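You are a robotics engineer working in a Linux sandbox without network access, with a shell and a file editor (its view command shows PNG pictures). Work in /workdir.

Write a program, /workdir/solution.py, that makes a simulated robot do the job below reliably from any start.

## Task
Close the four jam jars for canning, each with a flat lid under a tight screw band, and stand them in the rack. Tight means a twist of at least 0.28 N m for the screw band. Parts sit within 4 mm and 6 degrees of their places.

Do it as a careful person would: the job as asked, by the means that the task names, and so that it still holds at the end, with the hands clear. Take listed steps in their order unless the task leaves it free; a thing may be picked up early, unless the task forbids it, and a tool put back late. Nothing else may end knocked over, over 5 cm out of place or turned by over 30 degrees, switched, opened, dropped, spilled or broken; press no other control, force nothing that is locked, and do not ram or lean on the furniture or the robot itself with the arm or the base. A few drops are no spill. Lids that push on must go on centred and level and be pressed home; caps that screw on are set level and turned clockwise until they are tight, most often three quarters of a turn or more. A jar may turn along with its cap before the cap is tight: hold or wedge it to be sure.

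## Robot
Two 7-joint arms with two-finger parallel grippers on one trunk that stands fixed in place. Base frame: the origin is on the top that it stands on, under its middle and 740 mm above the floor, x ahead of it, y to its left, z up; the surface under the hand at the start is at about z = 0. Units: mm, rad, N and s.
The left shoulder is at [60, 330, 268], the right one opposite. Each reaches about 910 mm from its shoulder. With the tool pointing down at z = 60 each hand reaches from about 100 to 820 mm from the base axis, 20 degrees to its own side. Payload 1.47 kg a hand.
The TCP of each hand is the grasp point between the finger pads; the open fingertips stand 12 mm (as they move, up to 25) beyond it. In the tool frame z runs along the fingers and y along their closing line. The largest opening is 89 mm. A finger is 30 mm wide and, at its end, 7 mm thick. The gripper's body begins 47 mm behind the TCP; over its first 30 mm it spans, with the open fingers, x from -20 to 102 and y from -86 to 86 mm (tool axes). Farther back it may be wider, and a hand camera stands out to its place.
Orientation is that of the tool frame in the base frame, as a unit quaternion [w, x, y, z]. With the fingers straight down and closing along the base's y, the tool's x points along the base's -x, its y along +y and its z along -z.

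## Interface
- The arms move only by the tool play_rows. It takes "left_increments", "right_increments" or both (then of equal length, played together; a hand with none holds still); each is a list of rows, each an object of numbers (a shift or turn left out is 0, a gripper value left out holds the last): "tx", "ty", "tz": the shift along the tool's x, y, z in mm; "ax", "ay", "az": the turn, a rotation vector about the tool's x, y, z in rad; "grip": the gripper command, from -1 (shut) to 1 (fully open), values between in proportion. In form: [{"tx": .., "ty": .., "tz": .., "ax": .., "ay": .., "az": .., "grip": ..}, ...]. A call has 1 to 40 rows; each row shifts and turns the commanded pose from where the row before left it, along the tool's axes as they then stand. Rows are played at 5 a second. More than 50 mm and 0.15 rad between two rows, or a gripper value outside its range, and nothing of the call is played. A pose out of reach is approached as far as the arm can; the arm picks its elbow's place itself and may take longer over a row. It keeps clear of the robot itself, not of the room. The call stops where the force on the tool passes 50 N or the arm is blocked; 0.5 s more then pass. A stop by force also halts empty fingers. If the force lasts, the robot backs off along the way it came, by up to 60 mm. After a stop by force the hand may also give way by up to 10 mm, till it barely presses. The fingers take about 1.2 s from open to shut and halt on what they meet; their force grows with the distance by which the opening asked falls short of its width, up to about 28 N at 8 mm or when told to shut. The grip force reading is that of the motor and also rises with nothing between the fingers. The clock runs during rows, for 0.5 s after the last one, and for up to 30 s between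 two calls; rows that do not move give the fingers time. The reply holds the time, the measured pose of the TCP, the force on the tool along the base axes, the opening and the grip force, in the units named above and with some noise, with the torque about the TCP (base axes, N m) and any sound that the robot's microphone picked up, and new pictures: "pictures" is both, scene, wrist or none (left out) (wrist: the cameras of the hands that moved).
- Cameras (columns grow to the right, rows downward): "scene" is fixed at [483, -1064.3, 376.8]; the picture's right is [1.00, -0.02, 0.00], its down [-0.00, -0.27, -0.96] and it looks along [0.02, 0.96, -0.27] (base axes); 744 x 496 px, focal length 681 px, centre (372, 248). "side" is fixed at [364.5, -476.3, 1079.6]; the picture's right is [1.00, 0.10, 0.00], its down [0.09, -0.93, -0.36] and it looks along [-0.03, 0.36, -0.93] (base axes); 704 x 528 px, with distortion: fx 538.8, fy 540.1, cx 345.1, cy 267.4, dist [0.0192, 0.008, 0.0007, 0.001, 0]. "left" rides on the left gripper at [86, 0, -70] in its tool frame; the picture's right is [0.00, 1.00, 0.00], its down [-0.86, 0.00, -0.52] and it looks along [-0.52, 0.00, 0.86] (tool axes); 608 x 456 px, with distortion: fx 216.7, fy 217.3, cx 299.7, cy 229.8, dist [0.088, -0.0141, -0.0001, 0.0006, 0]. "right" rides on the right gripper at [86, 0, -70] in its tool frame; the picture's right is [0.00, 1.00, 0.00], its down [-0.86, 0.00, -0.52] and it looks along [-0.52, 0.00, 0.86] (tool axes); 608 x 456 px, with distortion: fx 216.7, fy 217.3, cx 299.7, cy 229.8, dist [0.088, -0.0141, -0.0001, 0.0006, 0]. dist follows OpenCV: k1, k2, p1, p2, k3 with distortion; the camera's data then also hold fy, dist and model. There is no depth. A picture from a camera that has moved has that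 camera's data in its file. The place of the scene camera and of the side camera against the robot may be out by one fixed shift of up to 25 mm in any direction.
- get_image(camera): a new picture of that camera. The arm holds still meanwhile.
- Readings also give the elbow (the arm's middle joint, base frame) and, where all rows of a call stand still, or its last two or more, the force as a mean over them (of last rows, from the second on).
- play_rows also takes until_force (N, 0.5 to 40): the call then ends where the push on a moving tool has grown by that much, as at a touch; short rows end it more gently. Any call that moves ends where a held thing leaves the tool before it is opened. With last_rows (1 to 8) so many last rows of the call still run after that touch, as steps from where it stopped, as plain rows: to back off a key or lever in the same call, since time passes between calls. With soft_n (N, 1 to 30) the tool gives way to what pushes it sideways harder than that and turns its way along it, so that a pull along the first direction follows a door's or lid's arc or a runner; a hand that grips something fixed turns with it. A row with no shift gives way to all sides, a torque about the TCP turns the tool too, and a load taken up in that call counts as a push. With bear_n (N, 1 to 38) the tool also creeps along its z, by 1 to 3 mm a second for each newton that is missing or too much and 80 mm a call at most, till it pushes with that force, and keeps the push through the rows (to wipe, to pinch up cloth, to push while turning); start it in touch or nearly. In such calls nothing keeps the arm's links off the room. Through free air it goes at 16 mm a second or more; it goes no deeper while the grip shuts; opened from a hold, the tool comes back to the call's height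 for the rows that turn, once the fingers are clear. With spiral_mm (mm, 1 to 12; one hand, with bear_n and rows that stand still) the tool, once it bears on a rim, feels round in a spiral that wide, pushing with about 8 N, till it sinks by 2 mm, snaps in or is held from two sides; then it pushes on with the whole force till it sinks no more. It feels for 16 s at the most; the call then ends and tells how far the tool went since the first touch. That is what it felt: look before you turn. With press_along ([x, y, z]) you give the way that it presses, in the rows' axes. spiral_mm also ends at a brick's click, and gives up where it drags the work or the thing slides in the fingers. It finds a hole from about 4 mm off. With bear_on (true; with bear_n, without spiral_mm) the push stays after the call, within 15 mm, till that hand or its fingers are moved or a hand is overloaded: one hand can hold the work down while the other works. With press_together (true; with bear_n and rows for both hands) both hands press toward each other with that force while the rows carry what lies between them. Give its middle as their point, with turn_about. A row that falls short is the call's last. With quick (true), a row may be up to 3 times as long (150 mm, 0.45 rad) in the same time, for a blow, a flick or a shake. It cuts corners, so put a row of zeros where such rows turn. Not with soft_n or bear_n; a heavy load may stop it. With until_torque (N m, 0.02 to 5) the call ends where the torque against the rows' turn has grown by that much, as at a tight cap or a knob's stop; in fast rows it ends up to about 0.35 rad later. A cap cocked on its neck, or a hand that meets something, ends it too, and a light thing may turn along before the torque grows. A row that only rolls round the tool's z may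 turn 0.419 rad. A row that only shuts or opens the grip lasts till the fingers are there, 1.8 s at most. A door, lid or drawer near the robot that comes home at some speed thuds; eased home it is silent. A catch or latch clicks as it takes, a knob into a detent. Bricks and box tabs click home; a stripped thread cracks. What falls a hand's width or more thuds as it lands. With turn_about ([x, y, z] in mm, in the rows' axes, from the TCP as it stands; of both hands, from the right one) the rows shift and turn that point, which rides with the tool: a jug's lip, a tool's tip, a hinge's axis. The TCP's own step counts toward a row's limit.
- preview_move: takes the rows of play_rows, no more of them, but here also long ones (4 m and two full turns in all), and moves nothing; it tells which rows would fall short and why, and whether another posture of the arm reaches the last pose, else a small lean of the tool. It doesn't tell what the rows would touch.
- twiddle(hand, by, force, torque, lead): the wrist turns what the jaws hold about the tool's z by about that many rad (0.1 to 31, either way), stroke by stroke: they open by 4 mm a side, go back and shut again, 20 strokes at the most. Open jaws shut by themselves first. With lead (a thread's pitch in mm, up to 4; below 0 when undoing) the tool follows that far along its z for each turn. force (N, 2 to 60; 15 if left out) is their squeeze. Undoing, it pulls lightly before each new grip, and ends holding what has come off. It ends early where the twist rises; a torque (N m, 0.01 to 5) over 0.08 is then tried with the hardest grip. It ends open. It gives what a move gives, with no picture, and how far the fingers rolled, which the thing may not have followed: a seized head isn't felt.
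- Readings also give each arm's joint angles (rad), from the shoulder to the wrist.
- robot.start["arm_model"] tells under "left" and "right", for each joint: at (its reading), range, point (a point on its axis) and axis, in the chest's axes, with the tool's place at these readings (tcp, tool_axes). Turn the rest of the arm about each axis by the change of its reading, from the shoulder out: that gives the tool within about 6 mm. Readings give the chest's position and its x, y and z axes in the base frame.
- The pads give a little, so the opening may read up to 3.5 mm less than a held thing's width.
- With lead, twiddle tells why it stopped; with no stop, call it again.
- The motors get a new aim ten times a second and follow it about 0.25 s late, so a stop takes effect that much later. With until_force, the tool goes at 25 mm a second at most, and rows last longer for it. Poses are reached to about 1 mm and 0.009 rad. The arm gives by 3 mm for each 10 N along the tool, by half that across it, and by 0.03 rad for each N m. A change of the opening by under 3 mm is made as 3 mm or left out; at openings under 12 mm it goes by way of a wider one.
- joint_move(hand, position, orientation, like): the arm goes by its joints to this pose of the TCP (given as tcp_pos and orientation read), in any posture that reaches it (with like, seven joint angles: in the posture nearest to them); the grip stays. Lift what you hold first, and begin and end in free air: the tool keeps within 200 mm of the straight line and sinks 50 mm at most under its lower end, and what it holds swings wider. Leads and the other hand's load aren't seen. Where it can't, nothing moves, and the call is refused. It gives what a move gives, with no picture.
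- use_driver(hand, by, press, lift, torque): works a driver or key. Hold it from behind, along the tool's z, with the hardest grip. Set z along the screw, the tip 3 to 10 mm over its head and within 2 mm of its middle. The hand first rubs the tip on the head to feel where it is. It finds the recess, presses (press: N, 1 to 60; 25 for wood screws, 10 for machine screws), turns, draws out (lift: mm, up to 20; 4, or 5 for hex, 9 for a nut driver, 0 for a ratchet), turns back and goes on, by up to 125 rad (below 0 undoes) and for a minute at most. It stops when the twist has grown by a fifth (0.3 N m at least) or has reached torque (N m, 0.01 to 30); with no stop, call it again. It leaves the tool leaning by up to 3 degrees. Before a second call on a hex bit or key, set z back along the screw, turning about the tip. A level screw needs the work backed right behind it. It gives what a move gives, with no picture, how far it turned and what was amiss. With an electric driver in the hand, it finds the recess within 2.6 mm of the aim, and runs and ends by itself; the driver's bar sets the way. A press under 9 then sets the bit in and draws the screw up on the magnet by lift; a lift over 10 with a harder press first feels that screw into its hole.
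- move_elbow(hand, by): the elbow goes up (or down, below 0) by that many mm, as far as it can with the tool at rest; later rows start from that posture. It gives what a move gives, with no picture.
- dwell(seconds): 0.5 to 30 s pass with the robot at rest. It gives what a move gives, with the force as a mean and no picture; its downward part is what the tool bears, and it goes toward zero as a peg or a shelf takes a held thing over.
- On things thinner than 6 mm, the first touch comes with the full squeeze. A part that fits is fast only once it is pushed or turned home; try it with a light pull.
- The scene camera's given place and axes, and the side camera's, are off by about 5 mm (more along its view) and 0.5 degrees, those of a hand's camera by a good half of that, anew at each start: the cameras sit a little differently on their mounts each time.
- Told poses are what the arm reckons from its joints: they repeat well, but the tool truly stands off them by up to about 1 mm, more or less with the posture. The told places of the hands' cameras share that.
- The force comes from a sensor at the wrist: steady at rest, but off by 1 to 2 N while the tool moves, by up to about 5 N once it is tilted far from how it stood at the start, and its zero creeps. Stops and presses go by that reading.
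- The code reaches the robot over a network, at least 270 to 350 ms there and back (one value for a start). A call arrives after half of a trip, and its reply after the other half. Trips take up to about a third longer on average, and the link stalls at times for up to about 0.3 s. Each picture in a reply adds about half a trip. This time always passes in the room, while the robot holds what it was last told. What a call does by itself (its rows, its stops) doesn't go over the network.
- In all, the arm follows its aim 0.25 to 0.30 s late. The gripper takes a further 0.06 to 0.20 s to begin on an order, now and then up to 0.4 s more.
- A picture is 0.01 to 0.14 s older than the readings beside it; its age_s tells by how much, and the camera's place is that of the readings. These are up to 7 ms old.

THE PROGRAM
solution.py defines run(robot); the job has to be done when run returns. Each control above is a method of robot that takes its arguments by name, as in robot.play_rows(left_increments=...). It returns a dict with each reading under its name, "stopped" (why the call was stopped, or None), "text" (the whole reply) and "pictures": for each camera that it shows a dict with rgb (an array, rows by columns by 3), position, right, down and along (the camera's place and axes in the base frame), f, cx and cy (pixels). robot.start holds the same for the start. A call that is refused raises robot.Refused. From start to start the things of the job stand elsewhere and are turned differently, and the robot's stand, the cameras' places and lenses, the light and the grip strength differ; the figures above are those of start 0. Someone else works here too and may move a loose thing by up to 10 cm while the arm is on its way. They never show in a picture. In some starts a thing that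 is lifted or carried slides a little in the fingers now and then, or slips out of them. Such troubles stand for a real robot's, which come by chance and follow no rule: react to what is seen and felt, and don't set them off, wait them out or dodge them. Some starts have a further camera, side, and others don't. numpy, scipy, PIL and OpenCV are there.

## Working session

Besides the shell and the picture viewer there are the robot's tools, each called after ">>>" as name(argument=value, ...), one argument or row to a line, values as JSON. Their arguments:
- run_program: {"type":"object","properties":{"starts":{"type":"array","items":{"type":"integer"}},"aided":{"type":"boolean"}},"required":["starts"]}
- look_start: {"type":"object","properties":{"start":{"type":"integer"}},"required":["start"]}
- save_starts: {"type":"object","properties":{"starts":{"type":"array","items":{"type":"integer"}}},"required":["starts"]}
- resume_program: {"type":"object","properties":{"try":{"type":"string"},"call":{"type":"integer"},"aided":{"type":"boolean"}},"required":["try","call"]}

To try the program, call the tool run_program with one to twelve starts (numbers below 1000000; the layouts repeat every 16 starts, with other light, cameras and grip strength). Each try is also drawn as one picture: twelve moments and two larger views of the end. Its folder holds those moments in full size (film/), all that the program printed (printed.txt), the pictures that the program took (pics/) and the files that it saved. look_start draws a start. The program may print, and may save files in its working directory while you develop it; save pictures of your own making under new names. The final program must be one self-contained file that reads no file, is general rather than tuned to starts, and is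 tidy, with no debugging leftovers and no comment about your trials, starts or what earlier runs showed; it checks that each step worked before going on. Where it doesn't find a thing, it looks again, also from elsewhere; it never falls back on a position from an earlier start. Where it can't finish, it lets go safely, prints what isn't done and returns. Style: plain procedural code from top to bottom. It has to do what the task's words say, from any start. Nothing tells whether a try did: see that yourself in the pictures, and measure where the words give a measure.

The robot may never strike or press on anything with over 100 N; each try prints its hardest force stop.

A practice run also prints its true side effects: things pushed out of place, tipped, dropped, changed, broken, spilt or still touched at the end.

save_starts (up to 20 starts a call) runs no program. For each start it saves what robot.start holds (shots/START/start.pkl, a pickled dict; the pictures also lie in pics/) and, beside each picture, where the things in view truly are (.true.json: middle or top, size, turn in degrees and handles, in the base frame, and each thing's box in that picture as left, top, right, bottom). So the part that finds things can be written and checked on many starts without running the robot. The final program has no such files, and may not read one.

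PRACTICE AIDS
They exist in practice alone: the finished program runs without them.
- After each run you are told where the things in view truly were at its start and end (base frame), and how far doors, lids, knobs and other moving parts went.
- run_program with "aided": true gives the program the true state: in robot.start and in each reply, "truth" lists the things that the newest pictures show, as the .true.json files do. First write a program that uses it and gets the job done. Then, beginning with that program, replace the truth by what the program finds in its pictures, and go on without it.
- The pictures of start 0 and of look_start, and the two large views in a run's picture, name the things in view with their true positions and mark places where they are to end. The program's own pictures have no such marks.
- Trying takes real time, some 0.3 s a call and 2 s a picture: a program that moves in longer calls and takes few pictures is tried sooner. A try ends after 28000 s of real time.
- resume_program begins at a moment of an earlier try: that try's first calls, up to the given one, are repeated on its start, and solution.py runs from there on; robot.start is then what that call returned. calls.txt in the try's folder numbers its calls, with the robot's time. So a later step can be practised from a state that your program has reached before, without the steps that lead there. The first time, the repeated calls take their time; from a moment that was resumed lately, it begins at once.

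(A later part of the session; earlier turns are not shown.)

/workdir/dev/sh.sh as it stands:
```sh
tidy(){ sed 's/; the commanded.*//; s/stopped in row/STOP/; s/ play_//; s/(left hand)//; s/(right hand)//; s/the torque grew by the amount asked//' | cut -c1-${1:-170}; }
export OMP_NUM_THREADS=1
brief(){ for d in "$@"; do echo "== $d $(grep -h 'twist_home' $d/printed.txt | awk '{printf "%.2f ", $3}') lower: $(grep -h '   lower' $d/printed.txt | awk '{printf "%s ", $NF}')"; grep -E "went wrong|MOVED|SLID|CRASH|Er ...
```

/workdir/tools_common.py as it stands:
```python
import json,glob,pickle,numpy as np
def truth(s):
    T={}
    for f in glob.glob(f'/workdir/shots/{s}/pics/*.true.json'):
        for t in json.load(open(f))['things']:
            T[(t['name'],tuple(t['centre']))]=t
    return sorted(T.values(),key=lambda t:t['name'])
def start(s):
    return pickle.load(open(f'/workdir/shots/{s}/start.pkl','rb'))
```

```bash
cd /workdir; source dev/sh.sh; grep -n "STOW right 2" runs/024_start4/printed.txt; awk '/TILTED True \[ 98/{f=1} f' runs/024_start4/printed.txt | grep -v -E "joint|dwell|picture" | tidy 170 | head -120; grep -E "DROP|TILTED|went wrong|CRASH|Error|Not done|All four" runs/024_start1/printed.txt | cut -c1-150 | uniq -c | head -40
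```

```text
649:STOW right 2 (real 1518)
712:STOW right 2 (real 1677)
   TILTED True [ 98.  -11.7  39.8] [-0.97, -0.23, 0.08] [('jar', [138.0, -2.0, 34.0], 81, -56.0), ('lid', [102.0, -12.0, 39.0], 81, 98.0), ('band', [102.0, -12.0, 40.0], 
   STOCK missing 0 jar3[98, -12, 40] rack [387.4   1.9   1.2]
A step went wrong: neither hand can get at a jar
MAKE_SAFE (real 1399)
SURVEY 0 (real 1404)
A step went wrong: neither hand can get at a jar
MAKE_SAFE (real 1406)
SURVEY 0 (real 1408)
A step went wrong: neither hand can get at a jar
MAKE_SAFE (real 1409)
SURVEY 0 (real 1412)
TAKE left jar[408.   40.7  73.2] 1.2 (real 1413)
  [492] l grip0.71 t=965.1 p=[288.7, 353.0, 419.9] yaw=6 F=[-0.09, 0.7, 0.65] Tz=0.01 w=76.5  
  [498] l x3 force6 t=977.7 p=[379.9, 51.7, 110.6] yaw=-23 F=[0.0, 0.9, 0.7] Tz=0.03 w=76.5  
  [499] l x9 force6 t=980.3 p=[380.3, 51.8, 75.6] yaw=-23 F=[-0.4, 1.2, 0.7] Tz=0.02 w=76.5  
  [500] l grip-1.00 t=982.5 p=[380.0, 51.5, 75.5] yaw=-23 F=[-0.59, 0.88, 0.71] Tz=0.02 w=57.2  
  [501] l x7 t=984.7 p=[379.7, 52.2, 200.0] yaw=-23 F=[-0.3, 1.0, -2.1] Tz=0.02 w=57.2  
SET_ASIDE left (real 1439)
  [509] l x6 t=995.5 p=[561.4, -24.8, 199.3] yaw=49 F=[-0.6, 0.9, -1.8] Tz=-0.12 w=57.2  
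  [510] l x28 force4 t=1001.9 p=[562.2, -24.0, 61.6] yaw=49 F=[-0.6, 1.0, -2.2] Tz=-0.14 w=57.2  
  [511] l x13 force3.5 t=1004.4 p=[561.4, -25.2, 54.0] yaw=50 F=[-0.1, 1.4, -0.3] Tz=-0.13 w=57.2 STOP 8 : F
   lower [570.  -15.   80.5] -> 1.5
  [512] l grip0.71 t=1005.8 p=[561.4, -25.3, 54.0] yaw=50 F=[-0.65, 1.24, 0.0] Tz=-0.18 w=76.0  
  [513] l x6 t=1007.9 p=[560.9, -25.2, 157.7] yaw=49 F=[-0.6, 1.2, 0.3] Tz=-0.17 w=76.0  
TAKE right jar[569.6 -15.5  80.5] 0.0 (real 1493)
   pin jar [570.  -14.6  84.2] by [0.3 0.9 3.7] [('jar', [570.0, -15.0, 38.0], 0, -21.0), ('lid', [571.0, -15.0, 76.0], 0, 62.0), ('band', [570.0, -15.0, 76.0], 0, 42.0)]
  [519] r x3 force6 t=1021.1 p=[569.9, -15.0, 127.0] yaw=32 F=[0.0, 0.3, -0.5] Tz=0.0 w=76.0  
  [520] r x9 force6 t=1023.8 p=[570.0, -15.0, 92.7] yaw=32 F=[0.1, 0.6, -0.4] Tz=0.0 w=76.0  
  [521] r grip-1.00 t=1025.9 p=[570.2, -14.9, 93.2] yaw=32 F=[0.1, 0.5, -0.29] Tz=0.0 w=59.6  
  [522] r x6 t=1028.0 p=[569.1, -15.0, 199.9] yaw=32 F=[-0.3, 0.3, -3.1] Tz=0.0 w=59.6  
STOW right 2 (real 1518)
   hold [-1.5 -1.3 10. ] by [-1.5 -1.3  1. ] lean 0.002 [('jar', array([-1.3, -0.3, 55.3]), 0, -98.0), ('lid', array([ 0.1, -0.1, 17.3]), 0, -15.0), ('band', array([-1.3,
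  [529] r x6 t=1037.5 p=[413.6, -58.6, 200.0] yaw=-45 F=[0.1, 0.2, -3.0] Tz=-0.01 w=59.6  
  [530] r x19 force4 t=1039.4 p=[414.2, -57.6, 185.3] yaw=-45 F=[0.0, 0.7, -2.9] Tz=0.0 w=59.6 STOP 5 : F
   lower [413.8 -55.7  88.5] -> 86.8
  [531] r x1 t=1040.5 p=[414.3, -57.8, 184.7] yaw=-45 F=[0.2, 0.2, -3.2] Tz=0.0 w=59.6  
   SIDE [-0.24, 0.97] torque [0.04, 0.01, 0.01] [0.2, 0.2, -3.2]
  [532] r x3 t=1041.9 p=[413.7, -58.2, 192.8] yaw=-45 F=[0.0, 0.2, -3.1] Tz=0.0 w=59.6  
  [534] r x1 t=1044.3 p=[414.0, -57.8, 200.4] yaw=-45 F=[-0.2, 0.5, -3.0] Tz=-0.01 w=59.6  
   hold [-1.8 -1.4 10.1] by [-0.3 -0.1  0.1] lean 0.005 [('jar', array([-0.8, -0.8, 55.4]), 0, -98.0), ('lid', array([-0.1,  0.1, 17.4]), 0, -15.0), ('band', array([-0.8,
  [541] r x6 t=1052.2 p=[413.9, -60.9, 200.2] yaw=-45 F=[0.2, 0.9, -2.7] Tz=-0.01 w=59.6  
  [542] r x19 force4 t=1054.1 p=[414.1, -60.7, 184.1] yaw=-45 F=[0.1, 0.1, -2.6] Tz=-0.01 w=59.6 STOP 5 : F
   lower [414.2 -57.9  88.5] -> 85.5
  [543] r x1 t=1055.2 p=[414.3, -60.5, 184.0] yaw=-45 F=[-0.1, 0.0, -1.3] Tz=-0.01 w=59.6  
   SIDE [0.0, 1.0] torque [0.04, 0.0, 0.0] [-0.1, 0.0, -1.3]
  [544] r x3 t=1056.6 p=[414.7, -60.4, 192.1] yaw=-45 F=[0.1, 0.5, -2.6] Tz=-0.02 w=59.6  
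  [546] r x1 t=1059.0 p=[413.9, -59.6, 199.7] yaw=-45 F=[0.1, 0.7, -3.2] Tz=-0.01 w=59.6  
   hold [-1.6 -0.7  9.6] by [ 0.2  0.8 -0.5] lean 0.003 [('jar', array([-0.9,  0.6, 54.6]), 0, -98.0), ('lid', array([ 0.6,  0.6, 16.6]), 0, -15.0), ('band', array([-0.8,
  [553] r x6 t=1067.0 p=[414.6, -60.5, 200.5] yaw=-45 F=[0.1, 0.6, -2.9] Tz=-0.01 w=59.6  
  [554] r x19 force4 t=1069.0 p=[414.3, -60.5, 183.9] yaw=-45 F=[-0.1, 0.4, -2.0] Tz=-0.01 w=59.6 STOP 5 : F
   lower [413.8 -59.2  88.5] -> 85.8
  [555] r x1 t=1070.1 p=[414.5, -60.5, 183.9] yaw=-45 F=[0.0, 1.0, -0.9] Tz=-0.02 w=59.6  
   SIDE [0.1, -1.0] torque [-0.1, -0.01, -0.02] [0.0, 1.0, -0.9]
  [556] r x3 t=1071.6 p=[413.9, -60.7, 192.0] yaw=-45 F=[0.2, 0.5, -3.1] Tz=-0.01 w=59.6  
  [558] r x1 t=1074.0 p=[414.0, -60.8, 199.4] yaw=-45 F=[0.0, 0.1, -3.2] Tz=-0.01 w=59.6  
   hold [-1.6 -0.9  9.7] by [-0.1 -0.2  0.1] lean 0.009 [('jar', array([-1. , -0.4, 54.4]), 0, -98.0), ('lid', array([ 0.6,  1.1, 17.4]), 0, -15.0), ('band', array([-0.9,
  [565] r x6 t=1082.8 p=[414.3, -58.2, 199.5] yaw=-45 F=[-0.1, 0.5, -2.5] Tz=-0.01 w=59.6  
  [566] r x19 force4 t=1084.7 p=[414.8, -58.7, 183.9] yaw=-45 F=[0.0, 0.5, -2.2] Tz=-0.01 w=59.6 STOP 5 : F
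   lower [413.5 -56.   88.5] -> 85.7
  [567] r x1 t=1085.7 p=[415.1, -58.5, 183.9] yaw=-45 F=[0.2, 0.8, -1.3] Tz=0.0 w=59.6  
   SIDE [-0.08, -1.0] torque [-0.13, 0.01, 0.01] [0.2, 0.8, -1.3]
  [568] r x3 t=1087.2 p=[414.8, -58.2, 191.8] yaw=-45 F=[0.1, 0.6, -2.9] Tz=-0.01 w=59.6  
  [570] r x1 t=1089.6 p=[414.4, -58.4, 200.4] yaw=-45 F=[-0.1, 0.1, -3.3] Tz=0.0 w=59.6  
TROUBLE in stow the jar does not go down into its ring
A step went wrong: the jar does not go down into its ring
MAKE_SAFE (real 1672)
  [572] r grip-1.00 t=1092.0 p=[414.5, -58.4, 200.1] yaw=-45 F=[-0.05, 0.34, -3.23] Tz=-0.01 w=59.6  
SURVEY 0 (real 1677)
STOW right 2 (real 1677)
   hold [-1.7 -1.   9.5] by [-0.1 -0.1 -0.2] lean 0.009 [('jar', array([-1.6,  0.5, 54.4]), 0, -98.0), ('lid', array([-1.2,  0.5, 17.4]), 0, -15.0), ('band', array([-1.2,
  [579] r x6 t=1100.7 p=[414.1, -57.3, 199.7] yaw=-45 F=[-0.2, 0.4, -3.1] Tz=-0.01 w=59.6  
  [580] r x19 force4 t=1102.5 p=[414.3, -57.5, 184.1] yaw=-45 F=[0.2, 0.5, -2.5] Tz=-0.01 w=59.6 STOP 5 : F
   lower [413.6 -55.9  88.5] -> 86.1
  [581] r x1 t=1103.6 p=[414.5, -57.5, 184.0] yaw=-45 F=[0.2, 0.1, -1.5] Tz=-0.01 w=59.6  
   SIDE [0.71, 0.71] torque [0.04, -0.04, -0.01] [0.2, 0.1, -1.5]
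  [582] r x3 t=1105.1 p=[414.0, -57.5, 191.8] yaw=-45 F=[0.5, 0.1, -3.1] Tz=-0.01 w=59.6  
  [584] r x1 t=1107.4 p=[414.0, -57.6, 200.2] yaw=-45 F=[-0.1, 0.3, -3.1] Tz=-0.01 w=59.6  
   hold [-2.6 -1.   9.4] by [-0.9 -0.  -0.1] lean 0.009 [('jar', array([-2.3, -0.2, 54.9]), 0, -98.0), ('lid', array([-1.2,  0.5, 16.9]), 0, -15.0), ('band', array([-1.9,
  [591] r x6 t=1117.0 p=[413.0, -59.6, 201.2] yaw=-45 F=[0.1, 0.3, -2.9] Tz=0.0 w=59.6  
  [592] r x19 force4 t=1119.0 p=[413.4, -59.1, 184.1] yaw=-45 F=[0.1, 0.5, -2.9] Tz=-0.01 w=59.6 STOP 5 : F
   lower [412.1 -57.1  88.5] -> 86.2
  [593] r x1 t=1120.1 p=[413.6, -59.0, 184.1] yaw=-45 F=[0.5, 0.3, -1.5] Tz=-0.01 w=59.6  
   SIDE [-0.89, 0.45] torque [0.02, 0.04, 0.0] [0.5, 0.3, -1.5]
  [594] r x3 t=1121.5 p=[413.8, -58.9, 192.3] yaw=-45 F=[0.0, 0.3, -2.9] Tz=-0.01 w=59.6  
  [596] r x1 t=1124.1 p=[413.5, -59.1, 200.0] yaw=-45 F=[0.1, 0.6, -2.8] Tz=-0.01 w=59.6  
   hold [-1.4 -1.1  9.6] by [ 1.2 -0.1  0.2] lean 0.016 [('jar', array([-1.6, -0.4, 54.8]), 0, -98.0), ('lid', array([-0.4,  0.3, 16.8]), 0, -15.0), ('band', array([-1.1,
  [603] r x6 t=1133.1 p=[415.6, -61.0, 200.0] yaw=-45 F=[0.5, 0.0, -2.8] Tz=-0.01 w=59.6  
  [604] r x19 force4 t=1135.0 p=[415.4, -60.5, 184.1] yaw=-45 F=[-0.1, 0.1, -2.6] Tz=0.0 w=59.6 STOP 5 : F
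   lower [414.2 -57.7  88.5] -> 86.0
  [605] r x1 t=1136.0 p=[414.8, -59.5, 183.8] yaw=-45 F=[0.2, 0.0, -1.0] Tz=-0.01 w=59.6  
   SIDE [1.0, 0.0] torque [0.0, -0.07, -0.01] [0.2, 0.0, -1.0]
  [606] r x3 t=1137.5 p=[413.5, -59.0, 190.8] yaw=-45 F=[0.3, 0.2, -2.9] Tz=-0.01 w=59.6  
  [608] r x1 t=1139.8 p=[414.1, -59.0, 199.4] yaw=-45 F=[0.4, 0.3, -3.1] Tz=-0.01 w=59.6  
   hold [-1.6 -1.1  9.8] by [-0.1  0.   0.2] lean 0.018 [('jar', array([-1.3,  0.5, 54.7]), 0, -98.0), ('lid', array([-0.6,  0.7, 16.7]), 0, -15.0), ('band', array([-1.3,
  [615] r x6 t=1147.8 p=[412.6, -59.1, 200.1] yaw=-45 F=[0.2, 0.5, -3.1] Tz=-0.01 w=59.6  
  [616] r x19 force4 t=1149.7 p=[413.0, -58.6, 184.4] yaw=-45 F=[0.5, 0.1, -2.7] Tz=-0.01 w=59.6 STOP 5 : F
   lower [412.2 -57.   88.5] -> 86.0
  [617] r x1 t=1150.8 p=[412.5, -59.1, 184.4] yaw=-45 F=[0.8, 0.2, -1.7] Tz=-0.01 w=59.6  
   SIDE [0.45, 0.89] torque [0.04, -0.02, 0.0] [0.8, 0.2, -1.7]
  [618] r x3 t=1152.2 p=[411.7, -59.4, 192.0] yaw=-45 F=[0.0, 0.3, -3.3] Tz=0.0 w=59.6  
  [620] r x1 t=1154.6 p=[411.9, -59.5, 200.1] yaw=-45 F=[0.3, 0.3, -2.9] Tz=-0.01 w=59.6  
TROUBLE in stow the jar does not go down into its ring
A step went wrong: the jar does not go down into its ring
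MAKE_SAFE (real 1825)
  [622] r grip-1.00 t=1157.0 p=[411.9, -59.5, 199.8] yaw=-45 F=[0.23, 0.33, -2.99] Tz=-0.01 w=59.6  
SURVEY 0 (real 1830)
SET_ASIDE right (real 1830)
   hold [-0.9 -1.2 10. ] by [ 0.7 -0.   0.2] lean 0.038 [('jar', array([-1.6, -0.4, 54.5]), 1, -77.0), ('lid', array([-0.5,  0.6, 16.5]), 1, 7.0), ('band', array([-0.9, -
  [627] r x6 t=1163.7 p=[569.9, -16.1, 199.2] yaw=-24 F=[0.2, 0.4, -3.0] Tz=-0.01 w=59.6  
  [628] r x20 force4 t=1168.6 p=[570.0, -16.0, 99.8] yaw=-24 F=[0.4, 0.5, -3.2] Tz=0.0 w=59.6  
  [629] r x13 force3.5 t=1170.7 p=[569.7, -16.1, 93.3] yaw=-24 F=[-0.1, 0.4, -2.8] Tz=0.0 w=59.6 STOP 6 : F
   lower [570.  -15.   80.5] -> 2.8
  [630] r grip0.71 t=1172.1 p=[569.7, -16.2, 93.3] yaw=-24 F=[0.07, 0.33, -1.0] Tz=-0.01 w=76.0  
  [631] r x4 t=1173.8 p=[570.0, -15.9, 158.7] yaw=-24 F=[0.5, 0.2, -0.7] Tz=-0.01 w=76.0  
TAKE left jar[574.  152.   29.2] 1.35 (real 1865)
  [636] l x5 force6 t=1187.2 p=[553.2, 134.9, 79.4] yaw=33 F=[-0.2, 1.0, 1.0] Tz=0.08 w=76.0  
  [637] l x9 force6 t=1190.0 p=[552.6, 134.3, 44.5] yaw=33 F=[-0.4, 0.9, 0.9] Tz=0.06 w=76.0  
  [638] l grip-1.00 t=1192.2 p=[552.6, 134.1, 44.6] yaw=33 F=[-0.32, 1.0, 1.32] Tz=0.07 w=58.0  
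  [639] l x8 t=1194.7 p=[552.4, 134.3, 199.4] yaw=33 F=[-0.7, 0.8, -1.9] Tz=0.05 w=58.0  
SET_ASIDE left (real 1888)
     24 A step went wrong: the left arm was stopped on its way
      1 Not done: 4 of the jars are not closed tight and standing in the rack.
```

```bash
cd /workdir; source dev/sh.sh; grep -E "DROP |TILTED|went wrong|TAKE .* jar|CRASH|Error|Not done|All four|SET_ASIDE|STOW|MOVED" runs/024_start4/printed.txt | cut -c1-130 | uniq -c | head -60; ls runs/024_start4 | grep -v pkl
```

```text
      1 TAKE right jar[  98. -192.   76.] -0.4 (real 88)
      1 SET_ASIDE right (real 115)
      1 DROP 1 [ 403.9 -193.2  166.6] [-178.  -82.  167.] tilt 0.53
      1 A step went wrong: dropped on purpose
      1    TILTED True [517.5 -89.6  27.1] [0.78, 0.61, -0.14] [('lid', [517.0, -89.0, 29.0], 89, -48.0), ('jar', [485.0, -115.0, 29.0], 8
      1 TAKE right jar[517.5 -89.6  27.1] 1.2 (real 322)
      1 SET_ASIDE right (real 347)
      1 TAKE right jar[ 344.4 -194.8   80.5] 0.0 (real 392)
      1    MOVED jar [ 344.4 -194.8   80.5] [ 335.  -189.3   84.6] [('lid', [336.0, -190.0, 76.0], 0, 141.0), ('jar', [335.0, -190.0, 38.0
      1 DROP 2 [424.1 -65.1 199.4] [-51. -57. 199.] tilt 0.01
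      1 A step went wrong: dropped on purpose
      1    TILTED True [374.  -22.   76.7] [-0.7, 0.58, 0.42] [('lid', [378.0, -25.0, 74.0], 63, 85.0), ('jar', [404.0, -47.0, 58.0], 63, 
      1 SET_ASIDE left (real 521)
      1 DROP 1 [ 359.3 -211.4  164.5] [-210.  -46.  164.] tilt 0.02
      1 A step went wrong: dropped on purpose
      1    TILTED True [ 440.7 -313.3   28. ] [0.61, -0.79, -0.1] [('jar', [416.0, -280.0, 29.0], 89, 31.0), ('lid', [441.0, -311.0, 28.0]
      1 TAKE right jar[ 440.7 -313.3   28. ] 1.0 (real 689)
      1 SET_ASIDE right (real 712)
      1 TAKE right jar[ 360.3 -210.    80.5] 0.0 (real 766)
      1 DROP 2 [487.2  92.1 199.6] [119. -63. 200.] tilt 0.00
      1 A step went wrong: dropped on purpose
      1    TILTED True [574.  152.   29.2] [0.88, 0.46, -0.1] [('jar', [537.0, 133.0, 29.0], 89, 118.0), ('lid', [571.0, 151.0, 29.0], 89,
      1 SET_ASIDE right (real 896)
      1 DROP 1 [ 344.9 -210.3  144.1] [-214.  -32.  144.] tilt 0.60
      1 A step went wrong: dropped on purpose
      1    TILTED False [ 345.4 -210.3   80.5] [0.0, 0.0, 1.0] [('jar', [328.0, -170.0, 38.0], 0, -140.0), ('lid', [327.0, -170.0, 76.0], 
      1 TAKE left jar[ 329.  -168.    80.5] 0.0 (real 1084)
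      1 DROP 2 [350.6  63.3 200. ] [ 45.  55. 200.] tilt 0.00
      1 A step went wrong: dropped on purpose
      1    TILTED True [408.   40.7  73.2] [0.87, -0.37, 0.34] [('jar', [371.0, 55.0, 58.0], 67, -105.0), ('lid', [403.0, 41.0, 72.0], 67,
      1 SET_ASIDE right (real 1227)
      1 DROP 1 [209.5   0.9 145.1] [-61. 167. 145.] tilt 0.38
      1 A step went wrong: dropped on purpose
      1    TILTED True [ 98.  -11.7  39.8] [-0.97, -0.23, 0.08] [('jar', [138.0, -2.0, 34.0], 81, -56.0), ('lid', [102.0, -12.0, 39.0], 81
      3 A step went wrong: neither hand can get at a jar
      1 TAKE left jar[408.   40.7  73.2] 1.2 (real 1413)
      1 SET_ASIDE left (real 1439)
      1 TAKE right jar[569.6 -15.5  80.5] 0.0 (real 1493)
      1 STOW right 2 (real 1518)
      1 A step went wrong: the jar does not go down into its ring
      1 STOW right 2 (real 1677)
      1 A step went wrong: the jar does not go down into its ring
      1 SET_ASIDE right (real 1830)
      1 TAKE left jar[574.  152.   29.2] 1.35 (real 1865)
      1 SET_ASIDE left (real 1888)
      1 A step went wrong: there is no room to put the jar down
      1 SET_ASIDE left (real 1894)
      1 A step went wrong: there is no room to put the jar down
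      1 SET_ASIDE left (real 1900)
      1 A step went wrong: there is no room to put the jar down
      1 SET_ASIDE left (real 1906)
      1 A step went wrong: there is no room to put the jar down
      1 SET_ASIDE left (real 1913)
      1 A step went wrong: there is no room to put the jar down
      1 SET_ASIDE left (real 1920)
      1 A step went wrong: there is no room to put the jar down
      1 SET_ASIDE left (real 1927)
      1 A step went wrong: there is no room to put the jar down
      1 SET_ASIDE left (real 1934)
      1 A step went wrong: there is no room to put the jar down
calls.txt
film
film.png
pics
printed.txt
solution.py
```

```bash
cd /workdir; source dev/sh.sh; grep -B3 -A6 -m2 "went wrong" runs/024_start1/printed.txt | cut -c1-330; cat runs/0*/printed.txt | grep -o "stopped in row.*\|stopped.*" | sed 's/[0-9.]\+/N/g' | cut -c1-110 | sort | uniq -c | sort -rn | head -20; cat dev/off.py
```

```text
  [18] r joint t=29.5 p=[236.3, -478.0, 419.6] yaw=-40 F=[0.2, 0.0, -0.1] Tz=0.01 w=88.8  
  [19] l joint t=32.6 p=[245.9, 140.6, 332.7] yaw=80 F=[-0.4, -0.2, 0.1] Tz=0.02 w=88.8 stopped (left hand): the arm was blocked (forearm on something outside); the commanded pose is now the measure {'the left forearm leant on something, up to 81 N': '', 'hardest press of base, trunk or arm so far': '65 N', 'stops so far': 1, 's
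TROUBLE in survey the left arm was stopped on its way
A step went wrong: the left arm was stopped on its way
MAKE_SAFE (real 40)
  [20] l dwell t=33.9 p=[245.9, 140.6, 332.7] yaw=80 F=[-0.41, -0.21, 0.04] Tz=0.02 w=88.8  {'hardest press of base, trunk or arm so far': '65 N', 'stops so far': 1}
SURVEY 0 (real 41)
  [21] l joint t=36.2 p=[239.9, 140.2, 332.5] yaw=80 F=[0.0, -0.2, 0.0] Tz=0.0 w=88.8 stopped (left hand): the arm was blocked (forearm on something outside); the commanded pose is now the measure {'the left forearm leant on something, up to 60 N': '', 'hardest press of base, trunk or arm so far': '65 N', 'stops so far': 2, 'sto
TROUBLE in survey the left arm was stopped on its way
A step went wrong: the left arm was stopped on its way
MAKE_SAFE (real 43)
  [22] l dwell t=37.5 p=[240.0, 140.2, 332.5] yaw=80 F=[-0.04, -0.14, 0.06] Tz=0.0 w=88.8  {'hardest press of base, trunk or arm so far': '65 N', 'stops so far': 2}
SURVEY 0 (real 45)
  [23] l joint t=39.7 p=[236.9, 140.5, 332.7] yaw=79 F=[-0.4, -0.1, 0.1] Tz=0.01 w=88.8 stopped (left hand): the arm was blocked (forearm on something outside); the commanded pose is now the measure {'the left forearm leant on something, up to 53 N': '', 'hardest press of base, trunk or arm so far': '65 N', 'stops so far': 3, 's
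TROUBLE in survey the left arm was stopped on its way
A step went wrong: the left arm was stopped on its way
    543 stopped in row N (right hand): F; the commanded pose now lies on the row's line, as far along as the tool got 
    482 stopped in row N (left hand): F; the commanded pose now lies on the row's line, as far along as the tool got 
    127 stopped in row N (left hand): the torque grew by the amount asked; the commanded pose is now the measured one 
     97 stopped in row N (right hand): the torque grew by the amount asked; the commanded pose is now the measured on 
     62 stopped on its way
     61 stopped in row N (right hand): the torque grew by the amount asked; the commanded pose is now the measured one
     28 stopped (left hand): the arm was blocked (forearm on something outside); the commanded pose is now the measure
     17 stopped in row N (left hand): the held thing left the tool; the commanded pose is now the measured one 
      5 stopped in row N (left hand): the force on the tool changed by as much as was asked; the c 
      3 stopped': None, 'text': 'every row is in reach', 'every row is in reach': '', 'truth': [{'name': 'canning rack
      3 stopped', 'text', 'taken', 'truth', 'pictures']
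      3 stopped (left hand): the held thing left the tool; the commanded pose is now the measured one {'stopped (left 
      2 stopped': None, 'text': "right hand would fall short: row N (row N: the arm would meet the robot's body; short
      2 stopped in row N (right hand): the held thing left the tool; the commanded pose is now the measured one 
      2 stopped in row N (right hand): the force on the tool changed by as much as was asked; the commanded pose now l
      2 stopped in row N (left hand): F; the commanded pose now lies on the row's line, as far along as the tool got {
      2 stopped (right hand): the held thing left the tool; the commanded pose is now the measured one {'heard': 'thud
      1 stopped in row N (left hand): the held thing left the tool; the commanded pose is now the measured one {'heard
      1 stopped in row N (left hand): the force on the tool changed by as much as was asked; the  
      1 stopped (right hand): the held thing left the tool; the commanded pose is now the measured one {'stopped (righ
import sys,os,glob,time; sys.path[:0]=['/workdir/dev','/workdir']
from tools_common import *; from mont import mont
for f in sorted(glob.glob('/workdir/parts/p*.py')): exec(compile(open(f).read(),f,'exec'))
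np.set_printoptions(precision=2,suppress=True,linewidth=170)
KIND={'flat lid':'lid','screw band':'band','strawberry jam jar':'jar'}
def boot(d):
    state.clear(); state.update(reading=d,arms={h:read_arm(d,h) for h in HANDS},mounts={},post=string_balls(POST_CAPSULES),holds={h:None for h in HANDS},things=[],stands=[],footprints=[],searches=0,rack=None,rack_found=False)
def true_room(T):
    L=[t for t in T if t['name']=='leaflet'][0]; lids=[t for t in T if t['name']=='flat lid']
    C=np.mean([t['centre'] for t in lids],0)*[1,1,0]; n=heading(np.radians(lids[0]['yaw'])+np.pi/2)
    return np.array([*L['centre'][:2],np.radians(L['yaw'])]),(n,n@C+460),C
def true_things(T):
    return [new_thing(KIND.get(t['name'],'jar'),at_height(t['centre'],{'lid':25,'band':14.5,'jar':76}[KIND.get(t['name'],'jar')])) for t in T if t['name'] in KIND or 'jar' in t['name']]
def true_rack(T):
    R=[t for t in T if 'rack' in t['name']][0]; return np.array([*R['centre'][:2],np.radians(R['yaw'])])
def true_world(s):
    boot(start(s)); T=truth(s); state['leaflet'],state['wall'],_=true_room(T)
    state['things']=true_things(T); state['rack']=true_rack(T)
    state['stands']=[(at_height(t['top'],20),28) for t in lying('lid')]
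    state['rests']={h:find_rest(h) for h in HANDS}
def loadp(f):
    D=pickle.load(open(f,'rb')); D['raw']['rgb']=cv2.imdecode(D['raw']['rgb'],1); return D
def runpics(run,ctx=None):
    out=[]
    for f in sorted(glob.glob(f'/workdir/runs/{run}/p[0-9]*.pkl')):
        D=loadp(f); D['f']=f[-8:-4]
        if ctx is None or D['ctx'] in ctx: out.append(D)
    return out
def dev(D):
    state['reading']=D['reading']; state['holds']=D['state']['holds']; return develop(D['raw'],D['camera'])
def truths(D):
    """(kind, top centre, tilt) of true things in a logged picture"""
    out=[]
    for t in D['truth'] or []:
        k=t['name'].split()[-1]
        if k in RADIUS: out.append((k,at_height(t['centre'],t['foot_top_z'][1]),t['tilt']))
    return out
def startpics(s,cams=('left','right')):
    d=start(s); boot(d); return [develop(d['pictures'][c],c) for c in cams if c in d['pictures']]
def run7(s,ctx=None):
    true_world(s); state['mounts']=pickle.load(open('/workdir/dev/mounts007.pkl','rb'))[s]; return runpics(f'007_start{s}',ctx)
def crop(P,c,half=65,k=3,circles=()):
    u,v=project(P,np.array([c]))[0].round().astype(int); im=cv2.copyMakeBorder(P['rgb'],300,300,300,300,0)[v+300-half:v+300+half,u+300-half:u+300+half]
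    im=cv2.resize(im,None,fx=k,fy=k,interpolation=cv2.INTER_CUBIC)
    for pts in circles:
        for q in (project(P,pts)-[u-half,v-half]+.5)*k-.5: cv2.circle(im,(int(round(q[0])),int(round(q[1]))),1,(0,255,255),-1)
    return im
circ=lambda c,r,n=24:c+r*heading(np.arange(n)*2*np.pi/n)
def runlog(run,ctx=None):
    """logged pictures of a real-vision run, with the state set for each"""
    boot(pickle.load(open(f'/workdir/runs/{run}/start.pkl','rb')))
    Ds=runpics(run); mounts=Ds[-1]['state']['mounts']; last=Ds[-1]['state']
    for D in Ds:
        if ctx is None or D['ctx'] in ctx:
            state.update(D['state']); state.update(mounts=mounts,leaflet=last['leaflet'],wall=last['wall']); yield D,dev(D)
def pic(run,n):
    boot(pickle.load(open(f'/workdir/runs/{run}/start.pkl','rb'))); D=loadp(f'/workdir/runs/{run}/p{n:03d}.pkl'); state.update(D['state']); return dev(D)
def show(rows): cv2.imwrite('/workdir/view/m.png',np.vstack([np.hstack(r) for r in rows])[...,::-1])
```

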